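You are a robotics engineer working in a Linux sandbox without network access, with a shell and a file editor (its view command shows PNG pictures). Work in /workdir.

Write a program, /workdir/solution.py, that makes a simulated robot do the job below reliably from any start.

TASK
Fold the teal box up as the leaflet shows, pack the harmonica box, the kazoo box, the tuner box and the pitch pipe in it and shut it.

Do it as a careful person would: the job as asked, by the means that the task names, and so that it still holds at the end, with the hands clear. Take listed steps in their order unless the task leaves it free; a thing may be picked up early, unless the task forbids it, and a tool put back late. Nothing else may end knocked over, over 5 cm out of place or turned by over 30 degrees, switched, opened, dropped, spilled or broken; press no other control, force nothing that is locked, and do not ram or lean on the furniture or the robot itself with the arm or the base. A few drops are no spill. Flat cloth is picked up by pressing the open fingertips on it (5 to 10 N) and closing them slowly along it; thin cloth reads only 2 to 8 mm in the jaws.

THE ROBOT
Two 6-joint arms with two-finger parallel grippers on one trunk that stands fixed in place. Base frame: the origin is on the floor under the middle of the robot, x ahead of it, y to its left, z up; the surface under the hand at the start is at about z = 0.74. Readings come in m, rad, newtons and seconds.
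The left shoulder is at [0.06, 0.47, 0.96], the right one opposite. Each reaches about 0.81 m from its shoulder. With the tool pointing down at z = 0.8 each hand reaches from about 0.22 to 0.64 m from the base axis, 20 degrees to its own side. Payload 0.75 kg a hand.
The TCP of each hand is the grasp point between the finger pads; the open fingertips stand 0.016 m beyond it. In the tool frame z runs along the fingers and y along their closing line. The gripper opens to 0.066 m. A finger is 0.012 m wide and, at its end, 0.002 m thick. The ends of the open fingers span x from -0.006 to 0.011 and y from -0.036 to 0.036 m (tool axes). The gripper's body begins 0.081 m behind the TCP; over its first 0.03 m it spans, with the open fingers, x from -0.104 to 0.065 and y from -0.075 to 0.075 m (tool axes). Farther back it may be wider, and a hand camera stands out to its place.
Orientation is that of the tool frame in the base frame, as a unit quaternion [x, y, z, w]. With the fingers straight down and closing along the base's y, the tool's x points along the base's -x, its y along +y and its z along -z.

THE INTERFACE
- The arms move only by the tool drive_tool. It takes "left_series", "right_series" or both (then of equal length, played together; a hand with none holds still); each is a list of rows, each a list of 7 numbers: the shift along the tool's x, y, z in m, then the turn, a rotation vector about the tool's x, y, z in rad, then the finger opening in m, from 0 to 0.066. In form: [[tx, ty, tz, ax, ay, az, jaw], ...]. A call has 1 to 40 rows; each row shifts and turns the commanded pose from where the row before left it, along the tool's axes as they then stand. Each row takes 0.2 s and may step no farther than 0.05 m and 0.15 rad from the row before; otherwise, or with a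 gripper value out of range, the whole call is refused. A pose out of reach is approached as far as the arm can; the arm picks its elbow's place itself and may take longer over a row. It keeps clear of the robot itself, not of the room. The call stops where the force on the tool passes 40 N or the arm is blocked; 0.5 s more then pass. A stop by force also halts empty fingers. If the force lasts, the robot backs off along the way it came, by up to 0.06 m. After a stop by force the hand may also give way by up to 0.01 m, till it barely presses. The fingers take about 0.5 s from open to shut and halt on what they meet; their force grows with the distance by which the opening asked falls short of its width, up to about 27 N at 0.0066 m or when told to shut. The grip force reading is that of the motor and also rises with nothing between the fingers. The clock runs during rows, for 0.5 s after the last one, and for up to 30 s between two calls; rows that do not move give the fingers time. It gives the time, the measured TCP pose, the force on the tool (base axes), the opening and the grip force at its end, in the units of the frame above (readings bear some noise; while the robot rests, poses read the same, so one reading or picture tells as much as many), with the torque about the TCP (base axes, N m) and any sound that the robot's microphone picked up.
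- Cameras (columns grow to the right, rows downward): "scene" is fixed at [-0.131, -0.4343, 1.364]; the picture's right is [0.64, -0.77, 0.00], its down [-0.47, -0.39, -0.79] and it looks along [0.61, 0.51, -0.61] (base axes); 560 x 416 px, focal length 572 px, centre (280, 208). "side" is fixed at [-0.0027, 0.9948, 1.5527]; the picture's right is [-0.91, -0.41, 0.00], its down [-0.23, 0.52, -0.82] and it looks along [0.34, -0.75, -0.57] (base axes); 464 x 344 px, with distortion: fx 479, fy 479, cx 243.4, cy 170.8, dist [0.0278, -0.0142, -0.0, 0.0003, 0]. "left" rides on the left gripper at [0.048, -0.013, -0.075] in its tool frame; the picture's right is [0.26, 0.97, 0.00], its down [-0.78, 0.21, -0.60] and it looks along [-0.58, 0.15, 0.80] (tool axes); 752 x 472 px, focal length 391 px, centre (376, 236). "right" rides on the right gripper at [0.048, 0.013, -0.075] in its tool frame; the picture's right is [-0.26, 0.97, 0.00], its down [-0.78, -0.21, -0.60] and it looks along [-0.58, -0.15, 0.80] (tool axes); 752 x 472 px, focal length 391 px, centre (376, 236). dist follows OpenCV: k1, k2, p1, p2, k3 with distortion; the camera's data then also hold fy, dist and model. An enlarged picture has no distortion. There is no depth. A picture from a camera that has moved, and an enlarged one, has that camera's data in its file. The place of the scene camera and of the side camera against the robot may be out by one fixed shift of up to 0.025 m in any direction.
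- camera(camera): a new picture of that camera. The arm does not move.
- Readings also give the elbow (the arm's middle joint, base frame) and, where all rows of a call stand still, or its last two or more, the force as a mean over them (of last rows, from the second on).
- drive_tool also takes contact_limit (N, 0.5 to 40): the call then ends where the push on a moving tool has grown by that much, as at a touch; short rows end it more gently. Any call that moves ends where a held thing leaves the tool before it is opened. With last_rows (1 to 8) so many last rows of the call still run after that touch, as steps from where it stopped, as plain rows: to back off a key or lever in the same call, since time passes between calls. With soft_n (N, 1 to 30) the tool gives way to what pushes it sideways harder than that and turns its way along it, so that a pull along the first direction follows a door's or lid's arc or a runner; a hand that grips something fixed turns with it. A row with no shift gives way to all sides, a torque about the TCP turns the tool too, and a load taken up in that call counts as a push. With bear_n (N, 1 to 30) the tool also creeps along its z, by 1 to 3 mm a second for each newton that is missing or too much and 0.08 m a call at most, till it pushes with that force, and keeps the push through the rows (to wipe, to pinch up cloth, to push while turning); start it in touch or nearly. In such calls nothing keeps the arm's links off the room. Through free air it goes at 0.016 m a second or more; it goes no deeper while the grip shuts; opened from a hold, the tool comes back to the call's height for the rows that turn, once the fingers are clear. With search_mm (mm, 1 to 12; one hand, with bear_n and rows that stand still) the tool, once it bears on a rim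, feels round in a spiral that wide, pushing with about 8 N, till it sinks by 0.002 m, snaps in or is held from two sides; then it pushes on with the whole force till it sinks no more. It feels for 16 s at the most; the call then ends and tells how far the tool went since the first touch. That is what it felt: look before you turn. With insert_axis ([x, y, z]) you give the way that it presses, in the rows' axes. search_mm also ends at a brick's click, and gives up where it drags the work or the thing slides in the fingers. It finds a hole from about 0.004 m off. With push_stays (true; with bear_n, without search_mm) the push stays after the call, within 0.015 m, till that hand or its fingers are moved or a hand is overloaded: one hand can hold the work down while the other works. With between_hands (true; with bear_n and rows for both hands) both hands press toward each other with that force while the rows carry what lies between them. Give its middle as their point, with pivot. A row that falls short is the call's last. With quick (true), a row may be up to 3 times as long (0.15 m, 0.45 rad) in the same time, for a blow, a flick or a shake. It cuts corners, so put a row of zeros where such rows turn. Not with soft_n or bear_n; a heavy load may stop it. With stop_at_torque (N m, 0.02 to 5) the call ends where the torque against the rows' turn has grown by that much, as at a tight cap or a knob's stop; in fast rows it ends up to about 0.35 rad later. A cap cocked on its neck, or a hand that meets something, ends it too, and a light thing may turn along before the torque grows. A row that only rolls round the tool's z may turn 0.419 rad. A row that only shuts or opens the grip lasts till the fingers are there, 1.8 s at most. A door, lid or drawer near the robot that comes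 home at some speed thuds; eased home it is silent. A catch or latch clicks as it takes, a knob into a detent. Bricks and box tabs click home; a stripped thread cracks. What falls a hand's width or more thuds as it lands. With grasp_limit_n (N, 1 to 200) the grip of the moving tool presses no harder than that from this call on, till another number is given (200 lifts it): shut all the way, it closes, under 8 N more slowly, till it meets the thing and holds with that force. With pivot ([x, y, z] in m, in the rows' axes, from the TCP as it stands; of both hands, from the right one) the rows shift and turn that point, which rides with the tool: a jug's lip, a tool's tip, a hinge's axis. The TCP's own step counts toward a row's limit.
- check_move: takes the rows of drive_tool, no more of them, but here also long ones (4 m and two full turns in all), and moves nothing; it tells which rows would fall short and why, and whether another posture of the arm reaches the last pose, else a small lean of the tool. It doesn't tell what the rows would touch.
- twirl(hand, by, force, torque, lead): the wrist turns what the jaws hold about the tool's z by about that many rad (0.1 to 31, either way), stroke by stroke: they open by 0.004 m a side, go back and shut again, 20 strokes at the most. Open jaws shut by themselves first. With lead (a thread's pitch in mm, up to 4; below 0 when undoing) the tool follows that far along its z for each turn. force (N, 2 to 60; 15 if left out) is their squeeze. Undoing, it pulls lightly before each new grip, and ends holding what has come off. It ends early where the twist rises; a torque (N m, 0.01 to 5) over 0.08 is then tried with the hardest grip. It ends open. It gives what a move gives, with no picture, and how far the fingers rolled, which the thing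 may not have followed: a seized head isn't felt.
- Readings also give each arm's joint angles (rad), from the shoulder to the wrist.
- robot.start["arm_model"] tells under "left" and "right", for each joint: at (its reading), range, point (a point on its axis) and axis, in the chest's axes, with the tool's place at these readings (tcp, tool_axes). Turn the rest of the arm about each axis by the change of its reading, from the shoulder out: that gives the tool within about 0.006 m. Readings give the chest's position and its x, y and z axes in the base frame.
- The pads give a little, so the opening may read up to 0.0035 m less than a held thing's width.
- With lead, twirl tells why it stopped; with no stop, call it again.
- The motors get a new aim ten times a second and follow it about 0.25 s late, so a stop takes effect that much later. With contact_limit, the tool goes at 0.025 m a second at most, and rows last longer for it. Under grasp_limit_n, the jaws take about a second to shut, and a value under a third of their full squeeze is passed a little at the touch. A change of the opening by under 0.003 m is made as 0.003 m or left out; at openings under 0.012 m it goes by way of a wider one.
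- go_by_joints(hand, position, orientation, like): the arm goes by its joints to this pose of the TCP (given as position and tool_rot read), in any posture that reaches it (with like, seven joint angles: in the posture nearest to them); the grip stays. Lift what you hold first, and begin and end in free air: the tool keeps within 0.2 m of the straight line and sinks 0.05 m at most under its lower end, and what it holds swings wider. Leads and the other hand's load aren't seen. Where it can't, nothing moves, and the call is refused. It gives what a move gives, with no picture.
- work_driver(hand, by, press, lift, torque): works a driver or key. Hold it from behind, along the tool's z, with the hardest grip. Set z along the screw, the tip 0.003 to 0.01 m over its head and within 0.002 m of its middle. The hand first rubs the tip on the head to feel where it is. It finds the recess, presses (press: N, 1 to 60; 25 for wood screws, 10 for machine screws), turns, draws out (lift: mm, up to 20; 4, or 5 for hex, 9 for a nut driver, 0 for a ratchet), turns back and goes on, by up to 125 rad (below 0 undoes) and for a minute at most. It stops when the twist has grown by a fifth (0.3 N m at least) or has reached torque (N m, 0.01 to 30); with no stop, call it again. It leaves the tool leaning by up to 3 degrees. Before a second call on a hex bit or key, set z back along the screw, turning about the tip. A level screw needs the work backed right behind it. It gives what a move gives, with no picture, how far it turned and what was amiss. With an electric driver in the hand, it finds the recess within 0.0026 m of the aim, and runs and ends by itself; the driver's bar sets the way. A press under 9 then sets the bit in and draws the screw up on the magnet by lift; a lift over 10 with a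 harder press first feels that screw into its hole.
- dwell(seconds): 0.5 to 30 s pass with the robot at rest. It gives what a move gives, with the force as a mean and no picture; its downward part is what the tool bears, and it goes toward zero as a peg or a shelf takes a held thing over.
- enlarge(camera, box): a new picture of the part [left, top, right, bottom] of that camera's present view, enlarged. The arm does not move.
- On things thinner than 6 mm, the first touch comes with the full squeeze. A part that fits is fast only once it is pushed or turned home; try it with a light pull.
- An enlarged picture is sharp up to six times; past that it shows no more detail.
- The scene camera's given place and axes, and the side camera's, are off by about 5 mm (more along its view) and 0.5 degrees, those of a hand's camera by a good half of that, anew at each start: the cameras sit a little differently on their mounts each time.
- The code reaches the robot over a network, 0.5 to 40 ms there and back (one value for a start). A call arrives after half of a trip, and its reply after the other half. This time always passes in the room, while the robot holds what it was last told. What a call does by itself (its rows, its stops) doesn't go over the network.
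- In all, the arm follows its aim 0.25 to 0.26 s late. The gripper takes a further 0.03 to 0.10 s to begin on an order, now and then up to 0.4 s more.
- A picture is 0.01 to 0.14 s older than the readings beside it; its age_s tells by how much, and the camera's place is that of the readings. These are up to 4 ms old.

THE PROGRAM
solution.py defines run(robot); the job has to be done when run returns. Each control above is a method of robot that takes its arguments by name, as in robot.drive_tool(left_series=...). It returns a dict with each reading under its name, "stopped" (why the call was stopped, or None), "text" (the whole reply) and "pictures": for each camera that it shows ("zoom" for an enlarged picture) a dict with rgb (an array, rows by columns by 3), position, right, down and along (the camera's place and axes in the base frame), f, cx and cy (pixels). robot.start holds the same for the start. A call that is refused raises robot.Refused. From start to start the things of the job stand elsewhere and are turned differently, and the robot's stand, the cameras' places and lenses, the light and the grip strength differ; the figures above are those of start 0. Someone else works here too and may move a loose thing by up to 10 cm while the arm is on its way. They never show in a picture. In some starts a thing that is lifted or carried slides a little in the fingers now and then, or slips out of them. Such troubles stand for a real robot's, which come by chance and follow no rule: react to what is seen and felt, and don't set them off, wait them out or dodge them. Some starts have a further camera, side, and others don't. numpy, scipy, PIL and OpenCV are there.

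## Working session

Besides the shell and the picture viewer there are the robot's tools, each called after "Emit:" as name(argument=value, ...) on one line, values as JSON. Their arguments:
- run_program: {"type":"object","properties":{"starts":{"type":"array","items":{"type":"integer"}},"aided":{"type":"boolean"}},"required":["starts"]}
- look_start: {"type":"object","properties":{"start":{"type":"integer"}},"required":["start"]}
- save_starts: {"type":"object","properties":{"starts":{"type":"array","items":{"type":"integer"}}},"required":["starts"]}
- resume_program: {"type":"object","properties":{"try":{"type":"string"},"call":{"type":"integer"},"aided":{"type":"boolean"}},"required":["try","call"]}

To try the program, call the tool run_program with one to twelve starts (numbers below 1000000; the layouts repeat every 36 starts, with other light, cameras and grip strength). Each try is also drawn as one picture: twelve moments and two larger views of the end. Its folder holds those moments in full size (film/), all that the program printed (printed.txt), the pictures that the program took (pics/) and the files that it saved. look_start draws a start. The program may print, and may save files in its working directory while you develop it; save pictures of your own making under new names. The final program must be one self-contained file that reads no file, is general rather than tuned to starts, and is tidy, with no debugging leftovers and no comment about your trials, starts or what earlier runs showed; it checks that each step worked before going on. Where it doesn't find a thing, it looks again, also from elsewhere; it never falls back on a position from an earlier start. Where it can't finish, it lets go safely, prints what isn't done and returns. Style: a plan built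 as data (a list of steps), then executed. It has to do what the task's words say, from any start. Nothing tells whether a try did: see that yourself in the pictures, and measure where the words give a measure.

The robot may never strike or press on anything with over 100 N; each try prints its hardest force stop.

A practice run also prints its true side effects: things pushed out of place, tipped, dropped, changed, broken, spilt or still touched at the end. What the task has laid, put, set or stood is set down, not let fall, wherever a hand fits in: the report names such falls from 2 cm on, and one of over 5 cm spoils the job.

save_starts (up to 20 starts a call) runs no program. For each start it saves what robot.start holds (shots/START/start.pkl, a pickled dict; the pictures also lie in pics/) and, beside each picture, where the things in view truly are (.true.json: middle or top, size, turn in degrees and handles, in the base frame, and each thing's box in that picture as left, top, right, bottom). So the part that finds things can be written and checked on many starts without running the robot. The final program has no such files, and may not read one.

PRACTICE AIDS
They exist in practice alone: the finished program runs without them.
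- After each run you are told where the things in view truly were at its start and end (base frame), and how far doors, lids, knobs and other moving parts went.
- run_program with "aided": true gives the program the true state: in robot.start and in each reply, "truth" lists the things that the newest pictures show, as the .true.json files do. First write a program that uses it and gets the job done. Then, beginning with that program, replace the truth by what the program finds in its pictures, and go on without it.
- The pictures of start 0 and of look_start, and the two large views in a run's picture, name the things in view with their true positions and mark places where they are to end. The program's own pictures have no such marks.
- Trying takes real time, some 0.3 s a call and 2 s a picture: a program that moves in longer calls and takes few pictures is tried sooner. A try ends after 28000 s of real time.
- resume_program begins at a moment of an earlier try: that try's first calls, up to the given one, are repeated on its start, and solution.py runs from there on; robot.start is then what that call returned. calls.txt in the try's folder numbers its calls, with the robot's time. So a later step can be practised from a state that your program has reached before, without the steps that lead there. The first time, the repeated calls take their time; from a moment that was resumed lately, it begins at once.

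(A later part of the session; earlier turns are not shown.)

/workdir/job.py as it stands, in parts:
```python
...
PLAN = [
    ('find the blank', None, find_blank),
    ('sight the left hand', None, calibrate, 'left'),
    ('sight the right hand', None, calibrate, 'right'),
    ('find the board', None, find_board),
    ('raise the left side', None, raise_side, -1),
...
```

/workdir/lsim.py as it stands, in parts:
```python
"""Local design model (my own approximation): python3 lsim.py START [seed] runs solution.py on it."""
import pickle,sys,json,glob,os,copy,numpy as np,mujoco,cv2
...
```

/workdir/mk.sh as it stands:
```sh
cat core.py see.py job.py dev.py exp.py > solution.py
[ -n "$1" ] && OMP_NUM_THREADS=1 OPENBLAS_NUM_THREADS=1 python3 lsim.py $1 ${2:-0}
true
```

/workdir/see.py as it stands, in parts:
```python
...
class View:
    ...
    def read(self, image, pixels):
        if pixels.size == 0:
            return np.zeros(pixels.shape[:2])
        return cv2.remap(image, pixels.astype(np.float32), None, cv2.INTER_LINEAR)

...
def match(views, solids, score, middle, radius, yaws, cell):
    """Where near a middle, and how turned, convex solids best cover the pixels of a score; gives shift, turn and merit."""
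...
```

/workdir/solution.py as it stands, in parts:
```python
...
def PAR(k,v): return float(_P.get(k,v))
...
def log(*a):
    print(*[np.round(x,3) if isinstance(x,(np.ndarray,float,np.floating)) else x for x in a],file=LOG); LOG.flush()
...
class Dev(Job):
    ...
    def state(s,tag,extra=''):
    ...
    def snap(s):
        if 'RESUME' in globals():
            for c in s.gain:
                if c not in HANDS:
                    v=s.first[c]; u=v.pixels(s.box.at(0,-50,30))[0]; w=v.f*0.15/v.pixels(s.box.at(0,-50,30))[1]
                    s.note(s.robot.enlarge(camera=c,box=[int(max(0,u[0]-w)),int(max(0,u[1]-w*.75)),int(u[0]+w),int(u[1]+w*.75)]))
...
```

```bash
cd /workdir && sed -n 1,60p see.py; sed -n 262,362p see.py
```

```text
import cv2
from scipy.spatial import ConvexHull

TABLE = 0.74


def rectangle(x0, x1, y0, y1):
    return [(x0, y0), (x1, y0), (x1, y1), (x0, y1)]


def mirrored(outline):
    return [(-x, y) for x, y in outline[::-1]]


def blank():
    """The panels of the blank: parent, a point of the crease, its axis and convex outlines (mm, in the flat)."""
    tab = [(38.3, -181.3), (68.3, -181.3), (71.3, -178.3), (35.3, -178.3)]
    panels = {
        'floor': (None, (0, 0), (1, 0), [rectangle(-96.5, 96.5, -76.5, 76.5)]),
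        'front wall': ('floor', (0, -76.5), (-1, 0), [rectangle(-98.5, 98.5, -124.6, -76.5)]),
        'wall top': ('front wall', (0, -124.6), (-1, 0), [rectangle(-94, 94, -131.5, -124.6)]),
        'inner wall': ('wall top', (0, -131.5), (-1, 0),
                       [[(-91, -178.3), (91, -178.3), (94, -131.5), (-94, -131.5)], tab, mirrored(tab)]),
        'back wall': ('floor', (0, 76.5), (1, 0), [rectangle(-96.7, 96.7, 76.5, 124.5)]),
        'lid': ('back wall', (0, 124.5), (1, 0), [rectangle(-93, 93, 124.5, 267.5)]),
        'lid flap': ('lid', (0, 267.5), (1, 0), [[(-87.3, 267.5), (87.3, 267.5), (75.5, 307.3), (-75.5, 307.3)]])}
    for side, sx in (('left ', -1), ('right ', 1)):
        on = mirrored if sx < 0 else list
        panels[side + 'side'] = ('floor', (96.5 * sx, 0), (0, -sx), [on(rectangle(96.5, 145, -74, 74))])
        panels[side + 'front ear'] = (side + 'side', (0, -73.3), (-1, 0),
                                      [on([(100.3, -133.2), (132.7, -133.2), (143, -113.3), (143, -73.3), (100.3, -73.3)])])
        panels[side + 'back ear'] = (side + 'side', (0, 73.3), (1, 0),
                                     [on([(100.3, 73.3), (143, 73.3), (143, 108.2), (132.7, 128.2), (100.3, 128.2)])])
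        panels[side + 'lid wing'] = ('lid', (92.5 * sx, 0), (0, -sx),
                                     [on([(93, 131), (100, 133.5), (108, 138.5), (115.5, 146), (123, 157), (132, 176),
                                          (132, 245.5), (93, 261)])])
    return panels


PANELS = blank()
CREASES = list(PANELS)[1:]
SEEN_CREASES = [name for name in CREASES if name != 'wall top']


class Piece:
    """A convex piece of card: its bounding planes and points along its outline, in the flat."""

    def __init__(self, panel, outline):
        self.panel = panel
        corners = np.array(outline, float) / 1000
        sides = np.roll(corners, -1, 0) - corners
        lengths = np.linalg.norm(sides, axis=1)
        out = np.c_[sides[:, 1] / lengths, -sides[:, 0] / lengths, 0 * lengths]
        self.corners = np.array([(x, y, z) for x, y in corners for z in (0, 0.003)])
        self.normals = np.vstack([out, UP, -UP])
        self.levels = np.r_[(out[:, :2] * corners).sum(1), 0.003, 0]
        self.beyond = np.c_[corners + sides / 2, 0.0015 + 0 * lengths] + 0.0045 * out
        self.cut = np.zeros(len(self.normals), bool)
        spots = [(i, s) for i, length in enumerate(lengths) for s in np.linspace(0.003, length - 0.003, int(length / 0.005))]
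        self.edge = np.repeat([i for i, s in spots], 2)
    @staticmethod
    def index(crease):
        """Where a crease's angle is kept. The wall top is too narrow to see, so its angle counts to the inner wall."""
        return Belief.ANGLES[[CREASES.index(name) for name in ['wall top'] * (crease == 'inner wall') + [crease]]]

    def unsure(self, crease):
        return doubt(self.P, crease)

    def spread(self, crease):
        k = self.index(crease)
        return np.sqrt(self.P[np.ix_(k, k)].sum())

    def expect(self, crease, angle, spread):
        k = self.index(crease)
        self.reset(k, angle / len(k), 0.002)
        self.P[np.ix_(k, k)] += (spread / len(k)) ** 2

    def solids(self, x):
        poses = unfold(x[self.PLACE], x[self.ANGLES])[0]
        return [piece.corners @ poses[piece.panel][0].T + poses[piece.panel][1] for piece in PIECES]

    def place_camera(self, view, arm, x):
        """Set the view's camera by the state x; gives the twists by which the state moves it."""
        own, slack = x[self.ARM[arm.name]], x[self.SLACK]
        p, R, axes, points = arm.chain(view.joints + own[:6])
        view.eye = p + R @ (view.mount[0] + own[6:9] + slack[:3])
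        view.R = R @ turn(own[9:] + slack[3:]) @ view.mount[1]
        loose = [np.r_[axis, 0, 0, 0] for axis in R.T] + [twist(axis, view.eye) for axis in R.T]
        twists = np.zeros((47, 6))
        twists[self.ARM[arm.name]] = [twist(*joint) for joint in zip(axes, points)] + loose
        twists[self.SLACK] = loose
        return twists

    def compare(self, view, arm, x, reach):
        """Offsets of the picture's edges from the box's outline, their spread, and how the state changes them."""
        twists = -self.place_camera(view, arm, x)
        poses, twists[self.ANGLES] = unfold(x[self.PLACE], x[self.ANGLES])
        twists[self.PLACE] = [np.eye(6)[0], np.eye(6)[1], twist(UP, poses['floor'][1])]
        points, line, at, depth, normal = view.outline(poses)
        pull = np.c_[normal * view.f, -(normal * (at - view.centre)).sum(1)] / depth[:, None] @ view.R.T
        J = np.c_[pull, np.cross(points, pull)] @ twists.T
        piece = line // 20
        J[:, self.ANGLES] *= MOVED_BY[piece]
        noise = np.hypot(0.5, 0.0003 * view.f / depth)
        return view.crossings(at, normal, reach), J, noise, np.sqrt(1 + np.bincount(line)[line] / 3), piece, at

    def fit(self, view, arm, x, widest):
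        """Refine x on the picture; gives the state, its covariance, and which outline points found their edge."""
        prior = np.linalg.inv(self.P)
        for width in [w for w in (24, 12, 6, 3) if w < widest] + [1.5, 1.2]:
            found, J, noise, shared, piece, at = self.compare(view, arm, x, 3 * width + 2)
            scale = np.maximum(np.minimum(width, np.sqrt(((J @ self.P) * J).sum(1))), 1.3 * noise)
            step, information = np.zeros(47), prior
            for _ in range(6):
                offset = np.take_along_axis(found, np.abs(found - (J @ step)[:, None]).argmin(1)[:, None], 1)[:, 0]
                miss = np.abs(offset - J @ step) / scale
                weight = (miss < 4) / (1 + miss ** 2) ** 2 / (np.maximum(noise, scale / 3) * shared) ** 2
                information = prior + J.T @ (J * weight[:, None])
                step = np.linalg.solve(information, J.T @ (weight * offset) + prior @ (self.x - x))
            x = x + step
        return Fit(x, np.linalg.inv(information), np.abs(offset - J @ step) < 2.5 * noise, piece, at)

    def accept(self, fit):
        self.x, self.P = fit.x.copy(), fit.P.copy()
        self.reset(self.SLACK, 0, self.PLAY)

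    def reset(self, index, value, spread):
        self.x[index], self.P[index], self.P[:, index] = value, 0, 0
        self.loosen(index, spread)


class Fit:
    """A state fitted to a picture, and which points of the outline found their edge."""

    def __init__(self, x, P, found, piece, at):
        self.x, self.P, self.found, self.piece, self.at = x, P, found, piece, at
        self.merit = 2 * found.sum() - len(found)
        self.good = found.sum() >= max(25, 0.6 * len(found))

    def own(self, crease):
        return self.found[MOVED_BY[self.piece, CREASES.index(crease)]]

    def shows(self, crease, least):
        own = self.own(crease)
        return own.sum() >= max(least, 0.65 * len(own)) and not doubt(self.P, crease)


def doubt(P, crease):
    k = Belief.index(crease)
    return P[np.ix_(k, k)].sum() > np.radians(3.5) ** 2


MOVED_BY = np.array([np.isin(np.arange(14), hangs_on(piece.panel)) for piece in PIECES])


def even_gain(rgb):
    """Gains that make the grey table top grey."""
    pixels = rgb.reshape(-1, 3)[::7].astype(np.float32)
    pixels = pixels[(pixels.min(1) > 0.72 * pixels.max(1)) & (pixels.max(1) > 70) & (pixels.max(1) < 245)]
    grey = np.median(pixels / pixels.mean(1)[:, None], 0)
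    return np.float32(1 / grey)
```

```bash
cd /workdir && tail -n 32 tmp/a.txt | cut -c1-150; tail -n 6 tmp/b.txt | cut -c1-150; cat > final.py <<'E'
"""builds the final solution.py (or the file named) from core.py see.py job.py"""
import re,sys,ast
parts=[open(f).read() for f in ('core.py','see.py','job.py')]
body=[]
for p in parts:
    lines=[l for l in p.split('\n') if not l.rstrip().endswith('#D') and not re.match(r'(import|from) ',l)]
    body.append('\n'.join(lines).strip('\n'))
head='''"""Fold the teal mailer box, pack the four goods in it and shut it.

The job is the list PLAN at the end of this file. Each step looks at the box with a hand's camera, acts, and looks
again to see that it has worked. The box's frame has its origin in the middle of the floor, x toward the right side
(away from the robot) and y toward the lid. Lengths in that frame are in mm and angles in degrees.
"""
import re

import cv2
import numpy as np
from scipy.spatial.transform import Rotation as Rot

# ---- the arms ----

'''
s=head+body[0]+'\n\n\n# ---- seeing the box ----\n\n'+body[1]+'\n\n\n# ---- the robot and what it has seen ----\n\n'+body[2]+'\n'
# drop exception names that only the logging used
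t=ast.parse(s); L=s.split('\n')
for n in ast.walk(t):
    if isinstance(n,ast.ExceptHandler) and n.name and not any(isinstance(m,ast.Name) and m.id==n.name for b in n.body for m in ast.walk(b)):
        L[n.lineno-1]=L[n.lineno-1].replace(' as '+n.name,'')
s='\n'.join(L); ast.parse(s)
for bad in ('PAR(','log(','.state(','.snap(','truth','#D','report_'):
    assert bad not in s,bad
open(sys.argv[1] if len(sys.argv)>1 else 'solution.py','w').write(s)
print(len(L),'lines, longest',max(map(len,L)))
E
python3 final.py tmp/final_try.py; python3 -m pyflakes tmp/final_try.py; python3 -m pycodestyle --max-line-length=150 tmp/final_try.py | head
```

```text
62   gripped tilt 14 gap 29.0 grip 27
67 look11 l 194/194 |  sd9.2
74 == 19 pack the tuner box box 360,90,-19 LS=89 RS=89 FW=88 BW=30 LF=90 RF=90 LB=87 RB=87 WT=81 IW=84 FL=52 LW=91 RW=91 
    place [0.36 0.09] -20 cost 0 slack [55, 53, 59, 108]
75 look13 l 204/204 |  sd9.2
90   gripped tilt 17 gap 43.0 grip 27
97 look17 l 189/189 |  sd9.2
105 == 20 pack the pitch pipe box 360,90,-19 LS=89 RS=89 FW=88 BW=30 LF=90 RF=90 LB=87 RB=87 WT=81 IW=84 FL=52 LW=91 RW=91 
    place [0.36 0.09] -20 cost 0 slack [55, 53, 59, 108]
106 look19 l 204/204 |  sd9.2
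121   gripped tilt 5 gap 46.5 grip 27
126 look23 l 196/196 |  sd9.2
133 == 21 see that all is packed box 360,90,-19 LS=89 RS=89 FW=88 BW=30 LF=90 RF=90 LB=87 RB=87 WT=81 IW=84 FL=52 LW=91 RW=91 
    place [0.36 0.09] -20 cost 0 slack [55, 53, 59, 108]
134 look25 r 143/143 |  sd2.9
139 == 22 shut the lid box 360,90,-19 LS=89 RS=89 FW=88 BW=30 LF=90 RF=90 LB=87 RB=87 WT=81 IW=84 FL=52 LW=91 RW=91 
    place [0.36 0.09] -20 cost 0 slack [55, 53, 59, 108]
140 look27 r 206/206 | BW=30~0.5 LID=-1~0.6 sd2.8
152   bears right z 52.4 push 17 F [ 1.  1. 32.]
161   over BW=90 LB=90 RB=90 LID=53 
169   both BW=85 LID=61 FL=62 
173   behind FL=64 
175   tuck LID=72 FL=101 left 85.1 miss [-1.6  2.5  0.6]
177   tuck box 362,88,-19 LID=85 FL=97 left 83.9 miss [-2.2  0.4  1.5]
181   opened box 360,83,-19 LID=80 FL=91 
182   pressed LID=91 FL=100 tip [-19.2 -37.9  55.7]
    tell [np.int64(174), np.int64(285), np.int64(269), np.int64(195), np.int64(177)]
200 look29 r 125/125 | LID=90~1.0 sd2.8
204 == END box 360,83,-19 LS=90 RS=90 FW=88 BW=87 LF=90 RF=90 LB=90 RB=90 WT=81 IW=85 LID=90 FL=100 LW=90 RW=90 
left [0. 0. 0. 0. 0. 0. 0. 0. 0. 0. 0. 0.]
right [0. 0. 0. 0. 0. 0. 0. 0. 0. 0. 0. 0.]
sim 204s real 28s
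   STOP force 43 row 4/10 LS/leftf-1=25.2,6.3 [ 0.66  0.93  1.23 -0.02  1.67 -1.59]
198 look21 l 188/188 LS=79 | LS=79~0.3 sd1.2
198 == END box 426,194,-38 LS=79 
left [0. 0. 0. 0. 0. 0. 0. 0. 0. 0. 0. 0.]
right [0. 0. 0. 0. 0. 0. 0. 0. 0. 0. 0. 0.]
sim 198s real 28s
1879 lines, longest 142
python3.13: No module named pyflakes
python3.13: No module named pycodestyle
```

```bash
cd /workdir && sh mk.sh && cp job.py job_059.py && cp see.py see_059.py
```

```text
(no output)
```

Emit:
run_program(starts=[20,21,22,23,24,25,86,91,84,76,75,81], aided=true)

```text
start 20: the program ran to its end; ended at 1365 s after 1443 calls; force stops 2, the hardest at 40 N; side effects: none; picture: runs/059_start20/film.png
truly, at the start (base frame, m): teal box middle [0.4, 0.172, 0.741], turned -6.0 degrees; harmonica box middle [0.389, -0.142, 0.759], turned -114.0 degrees; teal box inside top [0.401, 0.174, 0.743], turned -6.0 degrees; kazoo box middle [0.457, -0.17, 0.759], turned -111.0 degrees; tuner box middle [0.32, -0.113, 0.759], turned -117.0 degrees; pitch pipe middle [0.528, -0.2, 0.757], turned -113.0 degrees; teal box front wall middle [0.391, 0.072, 0.741], turned to -0.0 degrees (shut 90.0, open 0.0); teal box wall top middle [0.388, 0.045, 0.741], turned to -0.0 degrees (shut 90.0, open 0.0); teal box left side middle [0.28, 0.184, 0.741], turned to 0.0 degrees (shut 90.0, open 0.0); teal box back wall middle [0.41, 0.272, 0.741], turned to -0.0 degrees (shut 90.0, open 0.0); teal box inner wall middle [0.385, 0.018, 0.741], turned to 0.0 degrees (shut 90.0, open 0.0); teal box left front ear middle [0.27, 0.082, 0.741], turned to -0.0 degrees (shut 90.0, open 0.0); teal box right side middle [0.521, 0.16, 0.741], turned to 0.0 degrees (shut 90.0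, open 0.0); teal box right front ear middle [0.51, 0.058, 0.741], turned to -0.0 degrees (shut 90.0, open 0.0); teal box left back ear middle [0.291, 0.284, 0.741], turned to 0.0 degrees (shut 90.0, open 0.0); teal box right back ear middle [0.53, 0.26, 0.741], turned to 0.0 degrees (shut 90.0, open 0.0)
truly, at the end (base frame, m): teal box middle [0.354, 0.082, 0.741], turned -20.0 degrees; harmonica box middle [0.404, 0.07, 0.754], turned -108.0 degrees; teal box inside top [0.354, 0.084, 0.743], turned -20.0 degrees; kazoo box middle [0.36, 0.082, 0.754], turned -111.0 degrees; tuner box middle [0.322, 0.132, 0.754], turned -110.0 degrees; pitch pipe middle [0.297, 0.061, 0.752], turned -73.0 degrees; goods board middle [0.426, -0.157, 0.744], turned -113.0 degrees; recorder foot joint middle [0.33, 0.63, 0.762], turned -90.0 degrees; teal box wall top middle [0.328, 0.013, 0.789], turned to 92.8 degrees (shut 90.0, open 0.0); teal box right front ear middle [0.391, -0.01, 0.766], turned to 89.6 degrees (shut 90.0, open 0.0); teal box left back ear middle [0.314, 0.176, 0.766], turned to 89.5 degrees (shut 90.0, open 0.0); teal box front wall middle [0.327, 0.01, 0.766], turned to 89.4 degrees (shut 90.0, open 0.0); teal box inner wall middle [0.329, 0.017, 0.766], turned to 86.3 degrees (shut 90.0, open 0.0); teal box lid flap middle [0.33, 0.021, 0.763], turned to 86.6 degrees (shut 90.0, open 0.0); teal box back wall middle [0.38, 0.154, 0.766], turned to 89.2 degrees (shut 90.0, open 0.0); teal box left front ear middle [0.265, 0.037, 0.766], turned to 89.6 degrees (shut 90.0, open 0.0)
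truly, parts that move: teal box front wall turns from 90 (shut) to 0 (open) degrees: -0 at the start, -3.9 to 91.9 on the way, 89.4 at the end; teal box wall top turns from 90 (shut) to 0 (open) degrees: -0 at the start, -0.1 to 97 on the way, 92.8 at the end; teal box left side turns from 90 (shut) to 0 (open) degrees: 0 at the start, 0 to 148.1 on the way, 89.5 at the end; teal box back wall turns from 90 (shut) to 0 (open) degrees: -0 at the start, -1.1 to 90.5 on the way, 89.2 at the end; teal box inner wall turns from 90 (shut) to 0 (open) degrees: 0 at the start, -1.1 to 111.2 on the way, 86.3 at the end; teal box left front ear turns from 90 (shut) to 0 (open) degrees: -0 at the start, -24 to 147.1 on the way, 89.6 at the end; teal box right side turns from 90 (shut) to 0 (open) degrees: 0 at the start, 0 to 148.3 on the way, 89.5 at the end; teal box right front ear turns from 90 (shut) to 0 (open) degrees: -0 at the start, -26.7 to 147.1 on the way, 89.6 at the end

start 21: the program ran to its end; ended at 1379 s after 1488 calls; force stops 3, the hardest at 40 N; side effects: none; picture: runs/059_start21/film.png
truly, at the start (base frame, m): teal box middle [0.471, 0.172, 0.741], turned -5.0 degrees; harmonica box middle [0.504, -0.186, 0.759], turned 82.0 degrees; teal box inside top [0.471, 0.174, 0.743], turned -5.0 degrees; kazoo box middle [0.432, -0.178, 0.759], turned 85.0 degrees; tuner box middle [0.579, -0.194, 0.759], turned 79.0 degrees; pitch pipe middle [0.355, -0.169, 0.757], turned 84.0 degrees; goods board middle [0.465, -0.181, 0.744], turned 84.0 degrees; teal box left side middle [0.35, 0.182, 0.741], turned to 0.0 degrees (shut 90.0, open 0.0); teal box left front ear middle [0.342, 0.08, 0.741], turned to -0.0 degrees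 (shut 90.0, open 0.0); teal box inner wall middle [0.458, 0.018, 0.741], turned to -0.0 degrees (shut 90.0, open 0.0); teal box left back ear middle [0.359, 0.282, 0.741], turned to 0.0 degrees (shut 90.0, open 0.0); teal box wall top middle [0.46, 0.044, 0.741], turned to -0.0 degrees (shut 90.0, open 0.0); teal box front wall middle [0.462, 0.072, 0.741], turned to -0.0 degrees (shut 90.0, open 0.0); teal box back wall middle [0.479, 0.273, 0.741], turned to -0.0 degrees (shut 90.0, open 0.0); teal box right front ear middle [0.582, 0.06, 0.741], turned to -0.0 degrees (shut 90.0, open 0.0); teal box left lid wing middle [0.377, 0.38, 0.741], turned to 0.0 degrees (shut 90.0, open 0.0)
truly, at the end (base frame, m): teal box middle [0.373, 0.089, 0.741], turned -20.0 degrees; harmonica box middle [0.425, 0.078, 0.754], turned 69.0 degrees; teal box inside top [0.374, 0.09, 0.743], turned -20.0 degrees; kazoo box middle [0.38, 0.088, 0.754], turned 70.0 degrees; tuner box middle [0.343, 0.141, 0.754], turned 68.0 degrees; pitch pipe middle [0.319, 0.072, 0.752], turned 108.0 degrees; goods board middle [0.465, -0.181, 0.744], turned 84.0 degrees; recorder foot joint middle [0.38, 0.58, 0.762], turned -90.0 degrees; recorder middle joint middle [0.317, 0.655, 0.76], turned -90.0 degrees; teal box left back ear middle [0.333, 0.181, 0.766], turned to 89.6 degrees (shut 90.0, open 0.0); teal box wall top middle [0.348, 0.019, 0.789], turned to 91.5 degrees (shut 90.0, open 0.0); teal box right front ear middle [0.411, -0.004, 0.766], turned to 89.6 degrees (shut 90.0, open 0.0); recorder rest middle [0.35, 0.655, 0.746], turned -90.0 degrees; teal box front wall middle [0.347, 0.016, 0.766], turned to 89.4 degrees (shut 90.0, open 0.0); teal box inner wall middle [0.349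, 0.023, 0.766], turned to 87.7 degrees (shut 90.0, open 0.0); teal box lid flap middle [0.35, 0.026, 0.763], turned to 87.5 degrees (shut 90.0, open 0.0)
truly, parts that move: teal box left side turns from 90 (shut) to 0 (open) degrees: 0 at the start, 0 to 142 on the way, 89.5 at the end; teal box left front ear turns from 90 (shut) to 0 (open) degrees: -0 at the start, -13.3 to 145.8 on the way, 89.6 at the end; teal box inner wall turns from 90 (shut) to 0 (open) degrees: -0 at the start, -0.1 to 111.6 on the way, 87.7 at the end; teal box left back ear turns from 90 (shut) to 0 (open) degrees: 0 at the start, -13.6 to 172 on the way, 89.6 at the end; teal box wall top turns from 90 (shut) to 0 (open) degrees: -0 at the start, -0.1 to 97.3 on the way, 91.5 at the end; teal box front wall turns from 90 (shut) to 0 (open) degrees: -0 at the start, -4.3 to 93.2 on the way, 89.4 at the end; teal box back wall turns from 90 (shut) to 0 (open) degrees: -0 at the start, -0.9 to 90.5 on the way, 90 at the end; teal box right front ear turns from 90 (shut) to 0 (open) degrees: -0 at the start, -19.8 to 145.6 on the way, 89.6 at the end

start 22: the program ran to its end; ended at 1437 s after 1519 calls; force stops 3, the hardest at 40 N; side effects: none; picture: runs/059_start22/film.png
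truly, at the start (base frame, m): teal box middle [0.433, 0.165, 0.741], turned -27.0 degrees; harmonica box middle [0.377, -0.114, 0.759], turned -100.0 degrees; teal box inside top [0.434, 0.166, 0.743], turned -27.0 degrees; kazoo box middle [0.449, -0.125, 0.759], turned -97.0 degrees; tuner box middle [0.303, -0.103, 0.759], turned -103.0 degrees; pitch pipe middle [0.526, -0.137, 0.757], turned -99.0 degrees; goods board middle [0.417, -0.12, 0.744], turned -99.0 degrees; teal box left front ear middle [0.279, 0.129, 0.741], turned to -0.0 degrees (shut 90.0, open 0.0); teal box front wall middle [0.387, 0.075, 0.741], turned to -0.0 degrees (shut 90.0, open 0.0); teal box left side middle [0.326, 0.22, 0.741], turned to 0.0 degrees (shut 90.0, open 0.0); teal box wall top middle [0.374, 0.051, 0.741], turned to -0.0 degrees (shut 90.0, open 0.0); teal box inner wall middle [0.362, 0.027, 0.741], turned to 0.0 degrees (shut 90.0, open 0.0); teal box left back ear middle [0.372, 0.309, 0.741], turned to 0.0 degrees (shut 90.0, open 0.0); teal box back wall middle [0.479, 0.254, 0.741], turned to -0.0 degrees (shut 90.0, open 0.0); teal box right front ear middle [0.493, 0.019, 0.741], turned to -0.0 degrees (shut 90.0, open 0.0); teal box right side middle [0.54, 0.11, 0.741], turned to 0.0 degrees (shut 90.0, open 0.0)
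truly, at the end (base frame, m): teal box middle [0.367, 0.085, 0.741], turned -20.0 degrees; harmonica box middle [0.418, 0.068, 0.754], turned -110.0 degrees; teal box inside top [0.368, 0.087, 0.743], turned -20.0 degrees; kazoo box middle [0.375, 0.085, 0.754], turned -110.0 degrees; tuner box middle [0.335, 0.133, 0.754], turned -108.0 degrees; pitch pipe middle [0.313, 0.066, 0.752], turned -67.0 degrees; goods board middle [0.417, -0.12, 0.744], turned -99.0 degrees; teal box left back ear middle [0.327, 0.178, 0.766], turned to 89.6 degrees (shut 90.0, open 0.0); teal box wall top middle [0.342, 0.016, 0.79], turned to 90.5 degrees (shut 90.0, open 0.0); teal box right front ear middle [0.405, -0.007, 0.766], turned to 89.6 degrees (shut 90.0, open 0.0); teal box front wall middle [0.341, 0.013, 0.766], turned to 89.4 degrees (shut 90.0, open 0.0); recorder foot joint middle [0.33, 0.68, 0.762], turned -90.0 degrees; teal box inner wall middle [0.343, 0.02, 0.766], turned to 88.7 degrees (shut 90.0, open 0.0); teal box back wall middle [0.394, 0.157, 0.766], turned to 89.9 degrees (shut 90.0, open 0.0); teal box lid flap middle [0.344, 0.023, 0.763], turned to 87.4 degrees (shut 90.0, open 0.0); teal box left front ear middle [0.279, 0.04, 0.766], turned to 89.6 degrees (shut 90.0, open 0.0)
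truly, parts that move: teal box left front ear turns from 90 (shut) to 0 (open) degrees: -0 at the start, -27.6 to 147.4 on the way, 89.6 at the end; teal box front wall turns from 90 (shut) to 0 (open) degrees: -0 at the start, -4.4 to 92.1 on the way, 89.4 at the end; teal box left side turns from 90 (shut) to 0 (open) degrees: 0 at the start, 0 to 149.2 on the way, 89.5 at the end; teal box wall top turns from 90 (shut) to 0 (open) degrees: -0 at the start, -0.1 to 96.8 on the way, 90.5 at the end; teal box inner wall turns from 90 (shut) to 0 (open) degrees: 0 at the start, -1.2 to 110.6 on the way, 88.7 at the end; teal box left back ear turns from 90 (shut) to 0 (open) degrees: 0 at the start, -27.8 to 167.3 on the way, 89.6 at the end; teal box back wall turns from 90 (shut) to 0 (open) degrees: -0 at the start, -1.2 to 90.5 on the way, 89.9 at the end; teal box right front ear turns from 90 (shut) to 0 (open) degrees: -0 at the start, -16.2 to 146.7 on the way, 89.6 at the end

start 23: the program ran to its end; ended at 1447 s after 1543 calls; force stops 2, the hardest at 40 N; side effects: none; picture: runs/059_start23/film.png
truly, at the start (base frame, m): teal box middle [0.51, 0.172, 0.741], turned 0.0 degrees; harmonica box middle [0.488, -0.124, 0.759], turned -96.0 degrees; teal box inside top [0.51, 0.173, 0.743], turned 0.0 degrees; kazoo box middle [0.561, -0.13, 0.759], turned -93.0 degrees; tuner box middle [0.414, -0.117, 0.759], turned -99.0 degrees; pitch pipe middle [0.638, -0.136, 0.757], turned -95.0 degrees; teal box left front ear middle [0.39, 0.069, 0.741], turned to -0.0 degrees (shut 90.0, open 0.0); teal box left side middle [0.39, 0.172, 0.741], turned to 0.0 degrees (shut 90.0, open 0.0); teal box left back ear middle [0.39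, 0.272, 0.741], turned to 0.0 degrees (shut 90.0, open 0.0); teal box front wall middle [0.51, 0.071, 0.741], turned to -0.0 degrees (shut 90.0, open 0.0); teal box wall top middle [0.51, 0.043, 0.741], turned to -0.0 degrees (shut 90.0, open 0.0); teal box inner wall middle [0.51, 0.016, 0.741], turned to 0.0 degrees (shut 90.0, open 0.0); teal box back wall middle [0.51, 0.272, 0.741], turned to -0.0 degrees (shut 90.0, open 0.0); teal box left lid wing middle [0.4, 0.371, 0.741], turned to 0.0 degrees (shut 90.0, open 0.0)
truly, at the end (base frame, m): teal box middle [0.381, 0.081, 0.741], turned -20.0 degrees; harmonica box middle [0.433, 0.068, 0.754], turned -109.0 degrees; teal box inside top [0.382, 0.083, 0.743], turned -20.0 degrees; kazoo box middle [0.387, 0.078, 0.754], turned -109.0 degrees; tuner box middle [0.35, 0.127, 0.754], turned -109.0 degrees; pitch pipe middle [0.326, 0.063, 0.752], turned -10.0 degrees; teal box wall top middle [0.356, 0.012, 0.789], turned to 92.7 degrees (shut 90.0, open 0.0); goods board middle [0.527, -0.127, 0.744], turned -95.0 degrees; teal box left back ear middle [0.341, 0.174, 0.766], turned to 89.5 degrees (shut 90.0, open 0.0); teal box right front ear middle [0.419, -0.011, 0.766], turned to 89.6 degrees (shut 90.0, open 0.0); teal box front wall middle [0.355, 0.009, 0.766], turned to 89.4 degrees (shut 90.0, open 0.0); teal box inner wall middle [0.357, 0.016, 0.766], turned to 86.4 degrees (shut 90.0, open 0.0); teal box lid flap middle [0.359, 0.02, 0.763], turned to 86.0 degrees (shut 90.0, open 0.0); teal box left front ear middle [0.293, 0.035, 0.766], turned to 89.6 degrees (shut 90.0, open 0.0); teal box back wall middle [0.408, 0.154, 0.766], turned to 88.7 degrees (shut 90.0, open 0.0); recorder foot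 joint middle [0.43, 0.68, 0.762], turned -90.0 degrees
truly, parts that move: teal box left front ear turns from 90 (shut) to 0 (open) degrees: -0 at the start, -28.4 to 147.4 on the way, 89.6 at the end; teal box left side turns from 90 (shut) to 0 (open) degrees: 0 at the start, 0 to 149.6 on the way, 89.6 at the end; teal box left back ear turns from 90 (shut) to 0 (open) degrees: 0 at the start, -28.6 to 172 on the way, 89.5 at the end; teal box front wall turns from 90 (shut) to 0 (open) degrees: -0 at the start, -4.4 to 91.8 on the way, 89.4 at the end; teal box wall top turns from 90 (shut) to 0 (open) degrees: -0 at the start, -0.1 to 97 on the way, 92.7 at the end; teal box inner wall turns from 90 (shut) to 0 (open) degrees: 0 at the start, -0.1 to 111.3 on the way, 86.4 at the end; teal box back wall turns from 90 (shut) to 0 (open) degrees: -0 at the start, -1.2 to 90.5 on the way, 88.7 at the end; teal box left lid wing turns from 90 (shut) to 0 (open) degrees: 0 at the start, 0 to 161.6 on the way, 88.9 at the end

start 24: the program ran to its end; ended at 577 s after 628 calls; force stops 1, the hardest at 40 N; side effects: none; picture: runs/059_start24/film.png
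truly, at the start (base frame, m): teal box middle [0.366, 0.084, 0.741], turned -24.0 degrees; harmonica box middle [0.354, -0.264, 0.759], turned -87.0 degrees; teal box inside top [0.366, 0.085, 0.743], turned -24.0 degrees; kazoo box middle [0.426, -0.259, 0.759], turned -84.0 degrees; tuner box middle [0.279, -0.27, 0.759], turned -90.0 degrees; pitch pipe middle [0.503, -0.253, 0.757], turned -86.0 degrees; teal box front wall middle [0.324, -0.008, 0.741], turned to -0.0 degrees (shut 90.0, open 0.0); teal box wall top middle [0.313, -0.033, 0.741], turned to -0.0 degrees (shut 90.0, open 0.0); teal box inner wall middle [0.302, -0.058, 0.741], turned to 0.0 degrees (shut 90.0, open 0.0); teal box right front ear middle [0.434, -0.059, 0.741], turned to -0.0 degrees (shut 90.0, open 0.0); teal box right side middle [0.476, 0.034, 0.741], turned to 0.0 degrees (shut 90.0, open 0.0); teal box left front ear middle [0.214, 0.04, 0.741], turned to -0.0 degrees (shut 90.0, open 0.0); teal box left side middle [0.256, 0.133, 0.741], turned to 0.0 degrees (shut 90.0, open 0.0); teal box back wall middle [0.407, 0.175, 0.741], turned to -0.0 degrees (shut 90.0, open 0.0); teal box right back ear middle [0.517, 0.126, 0.741], turned to 0.0 degrees (shut 90.0, open 0.0); teal box left back ear middle [0.297, 0.224, 0.741], turned to 0.0 degrees (shut 90.0, open 0.0)
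truly, at the end (base frame, m): teal box middle [0.326, 0.148, 0.742], turned -1.0 degrees; harmonica box middle [0.354, -0.264, 0.759], turned -87.0 degrees; teal box inside top [0.326, 0.149, 0.743], turned -1.0 degrees; kazoo box middle [0.426, -0.259, 0.759], turned -84.0 degrees; tuner box middle [0.279, -0.27, 0.759], turned -90.0 degrees; pitch pipe middle [0.503, -0.253, 0.757], turned -86.0 degrees; goods board middle [0.394, -0.261, 0.744], turned -86.0 degrees; teal box lid flap middle [0.332, 0.435, 0.741], turned to 0.0 degrees (shut 90.0, open 0.0); recorder foot joint middle [0.33, 0.53, 0.762], turned -90.0 degrees; teal box lid middle [0.331, 0.344, 0.741], turned to 0.0 degrees (shut 90.0, open 0.0); teal box left lid wing middle [0.22, 0.349, 0.742], turned to 0.3 degrees (shut 90.0, open 0.0); teal box left back ear middle [0.223, 0.249, 0.765], turned to -13.2 degrees (shut 90.0, open 0.0); teal box right lid wing middle [0.441, 0.345, 0.742], turned to 0.2 degrees (shut 90.0, open 0.0); recorder middle joint middle [0.267, 0.605, 0.76], turned -90.0 degrees; teal box back wall middle [0.329, 0.248, 0.742], turned to 0.1 degrees (shut 90.0, open 0.0); recorder rest middle [0.3, 0.605, 0.746], turned -90.0 degrees
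truly, parts that move: teal box front wall turns from 90 (shut) to 0 (open) degrees: -0 at the start, -0.4 to 0.4 on the way, -0.4 at the end; teal box wall top turns from 90 (shut) to 0 (open) degrees: -0 at the start, -0.2 to 0.1 on the way, 0.1 at the end; teal box inner wall turns from 90 (shut) to 0 (open) degrees: 0 at the start, 0 to 0.3 on the way, 0.3 at the end; teal box right front ear turns from 90 (shut) to 0 (open) degrees: -0 at the start, -12.9 to 0.3 on the way, -2.2 at the end; teal box right side turns from 90 (shut) to 0 (open) degrees: 0 at the start, 0 to 143.5 on the way, 80.3 at the end; teal box left front ear turns from 90 (shut) to 0 (open) degrees: -0 at the start, -28.7 to -0 on the way, -12.9 at the end; teal box left side turns from 90 (shut) to 0 (open) degrees: 0 at the start, 0 to 149.8 on the way, 84 at the end; teal box back wall turns from 90 (shut) to 0 (open) degrees: -0 at the start, -0.2 to 0.8 on the way, 0.1 at the end

start 25: the program ran to its end; ended at 637 s after 640 calls; force stops 0; side effects: none; picture: runs/059_start25/film.png
truly, at the start (base frame, m): teal box middle [0.462, 0.084, 0.741], turned 10.0 degrees; harmonica box middle [0.497, -0.256, 0.759], turned -101.0 degrees; teal box inside top [0.462, 0.086, 0.743], turned 10.0 degrees; kazoo box middle [0.569, -0.268, 0.759], turned -98.0 degrees; tuner box middle [0.423, -0.244, 0.759], turned -104.0 degrees; pitch pipe middle [0.645, -0.281, 0.757], turned -100.0 degrees; teal box left side middle [0.343, 0.064, 0.741], turned to 0.0 degrees (shut 90.0, open 0.0); teal box left back ear middle [0.327, 0.163, 0.741], turned to 0.0 degrees (shut 90.0, open 0.0); teal box left front ear middle [0.361, -0.037, 0.741], turned to -0.0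 degrees (shut 90.0, open 0.0); teal box back wall middle [0.446, 0.183, 0.741], turned to -0.0 degrees (shut 90.0, open 0.0); goods board middle [0.537, -0.263, 0.744], turned -100.0 degrees; teal box left lid wing middle [0.32, 0.262, 0.741], turned to 0.0 degrees (shut 90.0, open 0.0); teal box front wall middle [0.479, -0.015, 0.741], turned to -0.0 degrees (shut 90.0, open 0.0); teal box wall top middle [0.484, -0.042, 0.741], turned to -0.0 degrees (shut 90.0, open 0.0); teal box lid middle [0.43, 0.278, 0.741], turned to 0.0 degrees (shut 90.0, open 0.0); teal box inner wall middle [0.488, -0.069, 0.741], turned to 0.0 degrees (shut 90.0, open 0.0)
truly, at the end (base frame, m): teal box middle [0.398, 0.3, 0.057], turned 76.0 degrees; harmonica box middle [0.497, -0.256, 0.759], turned -101.0 degrees; teal box inside top [0.396, 0.3, 0.058], turned 76.0 degrees; kazoo box middle [0.569, -0.268, 0.759], turned -98.0 degrees; tuner box middle [0.423, -0.244, 0.759], turned -104.0 degrees; pitch pipe middle [0.645, -0.281, 0.757], turned -100.0 degrees; recorder foot joint middle [0.43, 0.53, 0.762], turned -90.0 degrees; goods board middle [0.537, -0.263, 0.744], turned -100.0 degrees; recorder middle joint middle [0.367, 0.605, 0.76], turned -90.0 degrees; recorder rest middle [0.4, 0.605, 0.746], turned -90.0 degrees; recorder head joint middle [0.43, 0.647, 0.763], turned -90.0 degrees; recorder case middle [0.585, 0.61, 0.749], turned -90.0 degrees
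truly, parts that move: teal box left side turns from 90 (shut) to 0 (open) degrees: 0 at the start, 0 to 146.6 on the way, 81.4 at the end; teal box left back ear turns from 90 (shut) to 0 (open) degrees: 0 at the start, -20.5 to 0.3 on the way, -8.4 at the end; teal box left front ear turns from 90 (shut) to 0 (open) degrees: -0 at the start, -20.3 to 146.8 on the way, 76.9 at the end; teal box back wall turns from 90 (shut) to 0 (open) degrees: -0 at the start, -0.6 to 0.6 on the way, -0.1 at the end; teal box left lid wing turns from 90 (shut) to 0 (open) degrees: 0 at the start, 0 to 0 on the way, 0 at the end; teal box front wall turns from 90 (shut) to 0 (open) degrees: -0 at the start, -2.9 to 0.8 on the way, 0.1 at the end; teal box wall top turns from 90 (shut) to 0 (open) degrees: -0 at the start, -0.1 to 0.6 on the way, 0 at the end; teal box lid turns from 90 (shut) to 0 (open) degrees: 0 at the start, -0.1 to 0.2 on the way, 0 at the end

start 86: the program ran to its end; ended at 1421 s after 1536 calls; force stops 2, the hardest at 40 N; side effects: none; picture: runs/059_start86/film.png
truly, at the start (base frame, m): teal box middle [0.47, 0.192, 0.741], turned -30.0 degrees; harmonica box middle [0.394, -0.122, 0.759], turned -76.0 degrees; teal box inside top [0.471, 0.193, 0.743], turned -30.0 degrees; kazoo box middle [0.465, -0.102, 0.759], turned -73.0 degrees; tuner box middle [0.322, -0.142, 0.759], turned -79.0 degrees; pitch pipe middle [0.539, -0.081, 0.757], turned -74.0 degrees; goods board middle [0.433, -0.111, 0.744], turned -74.0 degrees; teal box left front ear middle [0.314, 0.164, 0.741], turned to -0.0 degrees (shut 90.0, open 0.0); teal box wall top middle [0.405, 0.081, 0.741], turned to -0.0 degrees (shut 90.0, open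 0.0); teal box front wall middle [0.419, 0.105, 0.741], turned to -0.0 degrees (shut 90.0, open 0.0); teal box inner wall middle [0.392, 0.058, 0.741], turned to 0.0 degrees (shut 90.0, open 0.0); teal box left side middle [0.366, 0.253, 0.741], turned to 0.0 degrees (shut 90.0, open 0.0); teal box right front ear middle [0.522, 0.042, 0.741], turned to -0.0 degrees (shut 90.0, open 0.0); teal box left back ear middle [0.417, 0.339, 0.741], turned to 0.0 degrees (shut 90.0, open 0.0); teal box right side middle [0.574, 0.131, 0.741], turned to 0.0 degrees (shut 90.0, open 0.0); teal box back wall middle [0.521, 0.279, 0.741], turned to -0.0 degrees (shut 90.0, open 0.0)
truly, at the end (base frame, m): teal box middle [0.359, 0.085, 0.741], turned -21.0 degrees; harmonica box middle [0.411, 0.071, 0.754], turned -111.0 degrees; teal box inside top [0.36, 0.087, 0.743], turned -21.0 degrees; tuner box middle [0.326, 0.133, 0.754], turned -111.0 degrees; pitch pipe middle [0.304, 0.073, 0.752], turned -44.0 degrees; goods board middle [0.433, -0.111, 0.744], turned -74.0 degrees; teal box left back ear middle [0.32, 0.178, 0.766], turned to 89.6 degrees (shut 90.0, open 0.0); teal box wall top middle [0.333, 0.016, 0.789], turned to 91.6 degrees (shut 90.0, open 0.0); teal box right front ear middle [0.396, -0.008, 0.766], turned to 89.6 degrees (shut 90.0, open 0.0); teal box front wall middle [0.332, 0.013, 0.766], turned to 89.4 degrees (shut 90.0, open 0.0); teal box inner wall middle [0.335, 0.02, 0.766], turned to 87.6 degrees (shut 90.0, open 0.0); teal box lid flap middle [0.336, 0.023, 0.763], turned to 87.1 degrees (shut 90.0, open 0.0); recorder foot joint middle [0.38, 0.68, 0.762], turned -90.0 degrees; teal box back wall middle [0.387, 0.157, 0.766], turned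 to 89.6 degrees (shut 90.0, open 0.0); teal box left front ear middle [0.27, 0.04, 0.766], turned to 89.6 degrees (shut 90.0, open 0.0); teal box left lid wing middle [0.275, 0.121, 0.768], turned to 89.8 degrees (shut 90.0, open 0.0)
truly, parts that move: teal box left front ear turns from 90 (shut) to 0 (open) degrees: -0 at the start, -17.2 to 147 on the way, 89.6 at the end; teal box wall top turns from 90 (shut) to 0 (open) degrees: -0 at the start, -0.2 to 96.8 on the way, 91.6 at the end; teal box front wall turns from 90 (shut) to 0 (open) degrees: -0 at the start, -4 to 92.3 on the way, 89.4 at the end; teal box inner wall turns from 90 (shut) to 0 (open) degrees: 0 at the start, -1.2 to 110.9 on the way, 87.6 at the end; teal box left side turns from 90 (shut) to 0 (open) degrees: 0 at the start, 0 to 145.2 on the way, 89.5 at the end; teal box right front ear turns from 90 (shut) to 0 (open) degrees: -0 at the start, -20.6 to 146 on the way, 89.6 at the end; teal box left back ear turns from 90 (shut) to 0 (open) degrees: 0 at the start, -17.3 to 172 on the way, 89.6 at the end; teal box right side turns from 90 (shut) to 0 (open) degrees: 0 at the start, 0 to 146.5 on the way, 89.4 at the end

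start 91: the program ran to its end; ended at 1343 s after 1477 calls; force stops 2, the hardest at 40 N; side effects: none; picture: runs/059_start91/film.png
truly, at the start (base frame, m): teal box middle [0.418, 0.204, 0.741], turned 2.0 degrees; harmonica box middle [0.392, -0.097, 0.759], turned -98.0 degrees; teal box inside top [0.418, 0.205, 0.743], turned 2.0 degrees; kazoo box middle [0.464, -0.105, 0.759], turned -95.0 degrees; tuner box middle [0.317, -0.089, 0.759], turned -101.0 degrees; pitch pipe middle [0.541, -0.114, 0.757], turned -96.0 degrees; goods board middle [0.432, -0.102, 0.744], turned -96.0 degrees; teal box left front ear middle [0.301, 0.098, 0.741], turned to -0.0 degrees (shut 90.0, open 0.0); teal box left side middle [0.298, 0.2, 0.741], turned to 0.0 degrees (shut 90.0, open 0.0); teal box front wall middle [0.421, 0.103, 0.741], turned to -0.0 degrees (shut 90.0, open 0.0); teal box wall top middle [0.422, 0.076, 0.741], turned to -0.0 degrees (shut 90.0, open 0.0); teal box inner wall middle [0.423, 0.049, 0.741], turned to 0.0 degrees (shut 90.0, open 0.0); teal box left back ear middle [0.295, 0.3, 0.741], turned to 0.0 degrees (shut 90.0, open 0.0); teal box back wall middle [0.415, 0.304, 0.741], turned to -0.0 degrees (shut 90.0, open 0.0); teal box right front ear middle [0.542, 0.105, 0.741], turned to -0.0 degrees (shut 90.0, open 0.0); teal box right side middle [0.539, 0.207, 0.741], turned to 0.0 degrees (shut 90.0, open 0.0)
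truly, at the end (base frame, m): teal box middle [0.357, 0.084, 0.741], turned -19.0 degrees; harmonica box middle [0.409, 0.068, 0.754], turned -108.0 degrees; teal box inside top [0.358, 0.085, 0.743], turned -19.0 degrees; kazoo box middle [0.362, 0.082, 0.754], turned -109.0 degrees; tuner box middle [0.326, 0.13, 0.754], turned -107.0 degrees; pitch pipe middle [0.303, 0.068, 0.752], turned -61.0 degrees; goods board middle [0.432, -0.102, 0.744], turned -96.0 degrees; teal box left back ear middle [0.315, 0.176, 0.766], turned to 89.4 degrees (shut 90.0, open 0.0); teal box wall top middle [0.333, 0.014, 0.789], turned to 93.8 degrees (shut 90.0, open 0.0); teal box right front ear middle [0.397, -0.008, 0.766], turned to 89.6 degrees (shut 90.0, open 0.0); teal box front wall middle [0.332, 0.011, 0.766], turned to 89.4 degrees (shut 90.0, open 0.0); teal box inner wall middle [0.335, 0.018, 0.765], turned to 85.4 degrees (shut 90.0, open 0.0); recorder foot joint middle [0.329, 0.68, 0.762], turned -90.0 degrees; teal box lid flap middle [0.336, 0.022, 0.765], turned to 85.2 degrees (shut 90.0, open 0.0); teal box back wall middle [0.383, 0.157, 0.766], turned to 87.5 degrees (shut 90.0, open 0.0); teal box left front ear middle [0.27, 0.036, 0.766], turned to 89.6 degrees (shut 90.0, open 0.0)
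truly, parts that move: teal box left front ear turns from 90 (shut) to 0 (open) degrees: -0 at the start, -19.2 to 147.1 on the way, 89.6 at the end; teal box left side turns from 90 (shut) to 0 (open) degrees: 0 at the start, 0 to 143.6 on the way, 89.7 at the end; teal box front wall turns from 90 (shut) to 0 (open) degrees: -0 at the start, -4.8 to 92.4 on the way, 89.4 at the end; teal box wall top turns from 90 (shut) to 0 (open) degrees: -0 at the start, -0.2 to 97.2 on the way, 93.8 at the end; teal box inner wall turns from 90 (shut) to 0 (open) degrees: 0 at the start, -0.5 to 110.8 on the way, 85.4 at the end; teal box left back ear turns from 90 (shut) to 0 (open) degrees: 0 at the start, -19.5 to 172 on the way, 89.4 at the end; teal box back wall turns from 90 (shut) to 0 (open) degrees: -0 at the start, -1 to 90.5 on the way, 87.5 at the end; teal box right front ear turns from 90 (shut) to 0 (open) degrees: -0 at the start, -27.8 to 146.1 on the way, 89.6 at the end

start 84: the program ran to its end; ended at 1418 s after 1546 calls; force stops 2, the hardest at 40 N; side effects: none; picture: runs/059_start84/film.png
truly, at the start (base frame, m): teal box middle [0.378, 0.239, 0.741], turned -8.0 degrees; harmonica box middle [0.461, -0.059, 0.759], turned -179.0 degrees; teal box inside top [0.378, 0.241, 0.743], turned -8.0 degrees; kazoo box middle [0.464, -0.132, 0.759], turned -176.0 degrees; tuner box middle [0.458, 0.016, 0.759], turned 178.0 degrees; pitch pipe middle [0.468, -0.209, 0.757], turned -177.0 degrees; teal box front wall middle [0.364, 0.139, 0.741], turned to -0.0 degrees (shut 90.0, open 0.0); teal box wall top middle [0.36, 0.112, 0.741], turned to -0.0 degrees (shut 90.0, open 0.0); teal box inner wall middle [0.356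, 0.086, 0.741], turned to -0.0 degrees (shut 90.0, open 0.0); teal box left side middle [0.259, 0.256, 0.741], turned to 0.0 degrees (shut 90.0, open 0.0); teal box left front ear middle [0.244, 0.155, 0.741], turned to -0.0 degrees (shut 90.0, open 0.0); teal box right side middle [0.498, 0.222, 0.741], turned to 0.0 degrees (shut 90.0, open 0.0); teal box back wall middle [0.392, 0.339, 0.741], turned to -0.0 degrees (shut 90.0, open 0.0); teal box right front ear middle [0.483, 0.121, 0.741], turned to -0.0 degrees (shut 90.0, open 0.0); teal box left back ear middle [0.273, 0.355, 0.741], turned to 0.0 degrees (shut 90.0, open 0.0); teal box right back ear middle [0.511, 0.322, 0.741], turned to 0.0 degrees (shut 90.0, open 0.0)
truly, at the end (base frame, m): teal box middle [0.336, 0.172, 0.741], turned -14.0 degrees; harmonica box middle [0.392, 0.164, 0.754], turned -103.0 degrees; teal box inside top [0.336, 0.174, 0.743], turned -14.0 degrees; kazoo box middle [0.345, 0.173, 0.754], turned -101.0 degrees; tuner box middle [0.298, 0.213, 0.754], turned -103.0 degrees; pitch pipe middle [0.286, 0.147, 0.752], turned -134.0 degrees; teal box left back ear middle [0.285, 0.26, 0.766], turned to 89.5 degrees (shut 90.0, open 0.0); teal box back wall middle [0.354, 0.247, 0.766], turned to 89.0 degrees (shut 90.0, open 0.0); goods board middle [0.463, -0.099, 0.744], turned -177.0 degrees; teal box lid middle [0.337, 0.178, 0.786], turned to 93.7 degrees (shut 90.0, open 0.0); teal box right back ear middle [0.421, 0.227, 0.766], turned to 89.5 degrees (shut 90.0, open 0.0); teal box left lid wing middle [0.247, 0.198, 0.768], turned to 90.0 degrees (shut 90.0, open 0.0); teal box left side middle [0.242, 0.195, 0.766], turned to 89.5 degrees (shut 90.0, open 0.0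); recorder foot joint middle [0.279, 0.68, 0.762], turned -90.0 degrees; teal box right lid wing middle [0.425, 0.155, 0.768], turned to 95.2 degrees (shut 90.0, open 0.0); teal box right side middle [0.43, 0.15, 0.766], turned to 89.5 degrees (shut 90.0, open 0.0)
truly, parts that move: teal box front wall turns from 90 (shut) to 0 (open) degrees: -0 at the start, -3.9 to 92.5 on the way, 89.4 at the end; teal box wall top turns from 90 (shut) to 0 (open) degrees: -0 at the start, -0.2 to 96.8 on the way, 92.3 at the end; teal box inner wall turns from 90 (shut) to 0 (open) degrees: -0 at the start, -1.4 to 110.3 on the way, 86.9 at the end; teal box left side turns from 90 (shut) to 0 (open) degrees: 0 at the start, 0 to 139.7 on the way, 89.5 at the end; teal box left front ear turns from 90 (shut) to 0 (open) degrees: -0 at the start, -11.9 to 146.8 on the way, 89.6 at the end; teal box right side turns from 90 (shut) to 0 (open) degrees: 0 at the start, 0 to 147.8 on the way, 89.5 at the end; teal box back wall turns from 90 (shut) to 0 (open) degrees: -0 at the start, -1.2 to 90.5 on the way, 89 at the end; teal box right front ear turns from 90 (shut) to 0 (open) degrees: -0 at the start, -23.3 to 145.7 on the way, 89.6 at the end

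start 76: the program ran to its end; ended at 1373 s after 1467 calls; force stops 7, the hardest at 46 N; side effects: none; picture: runs/059_start76/film.png
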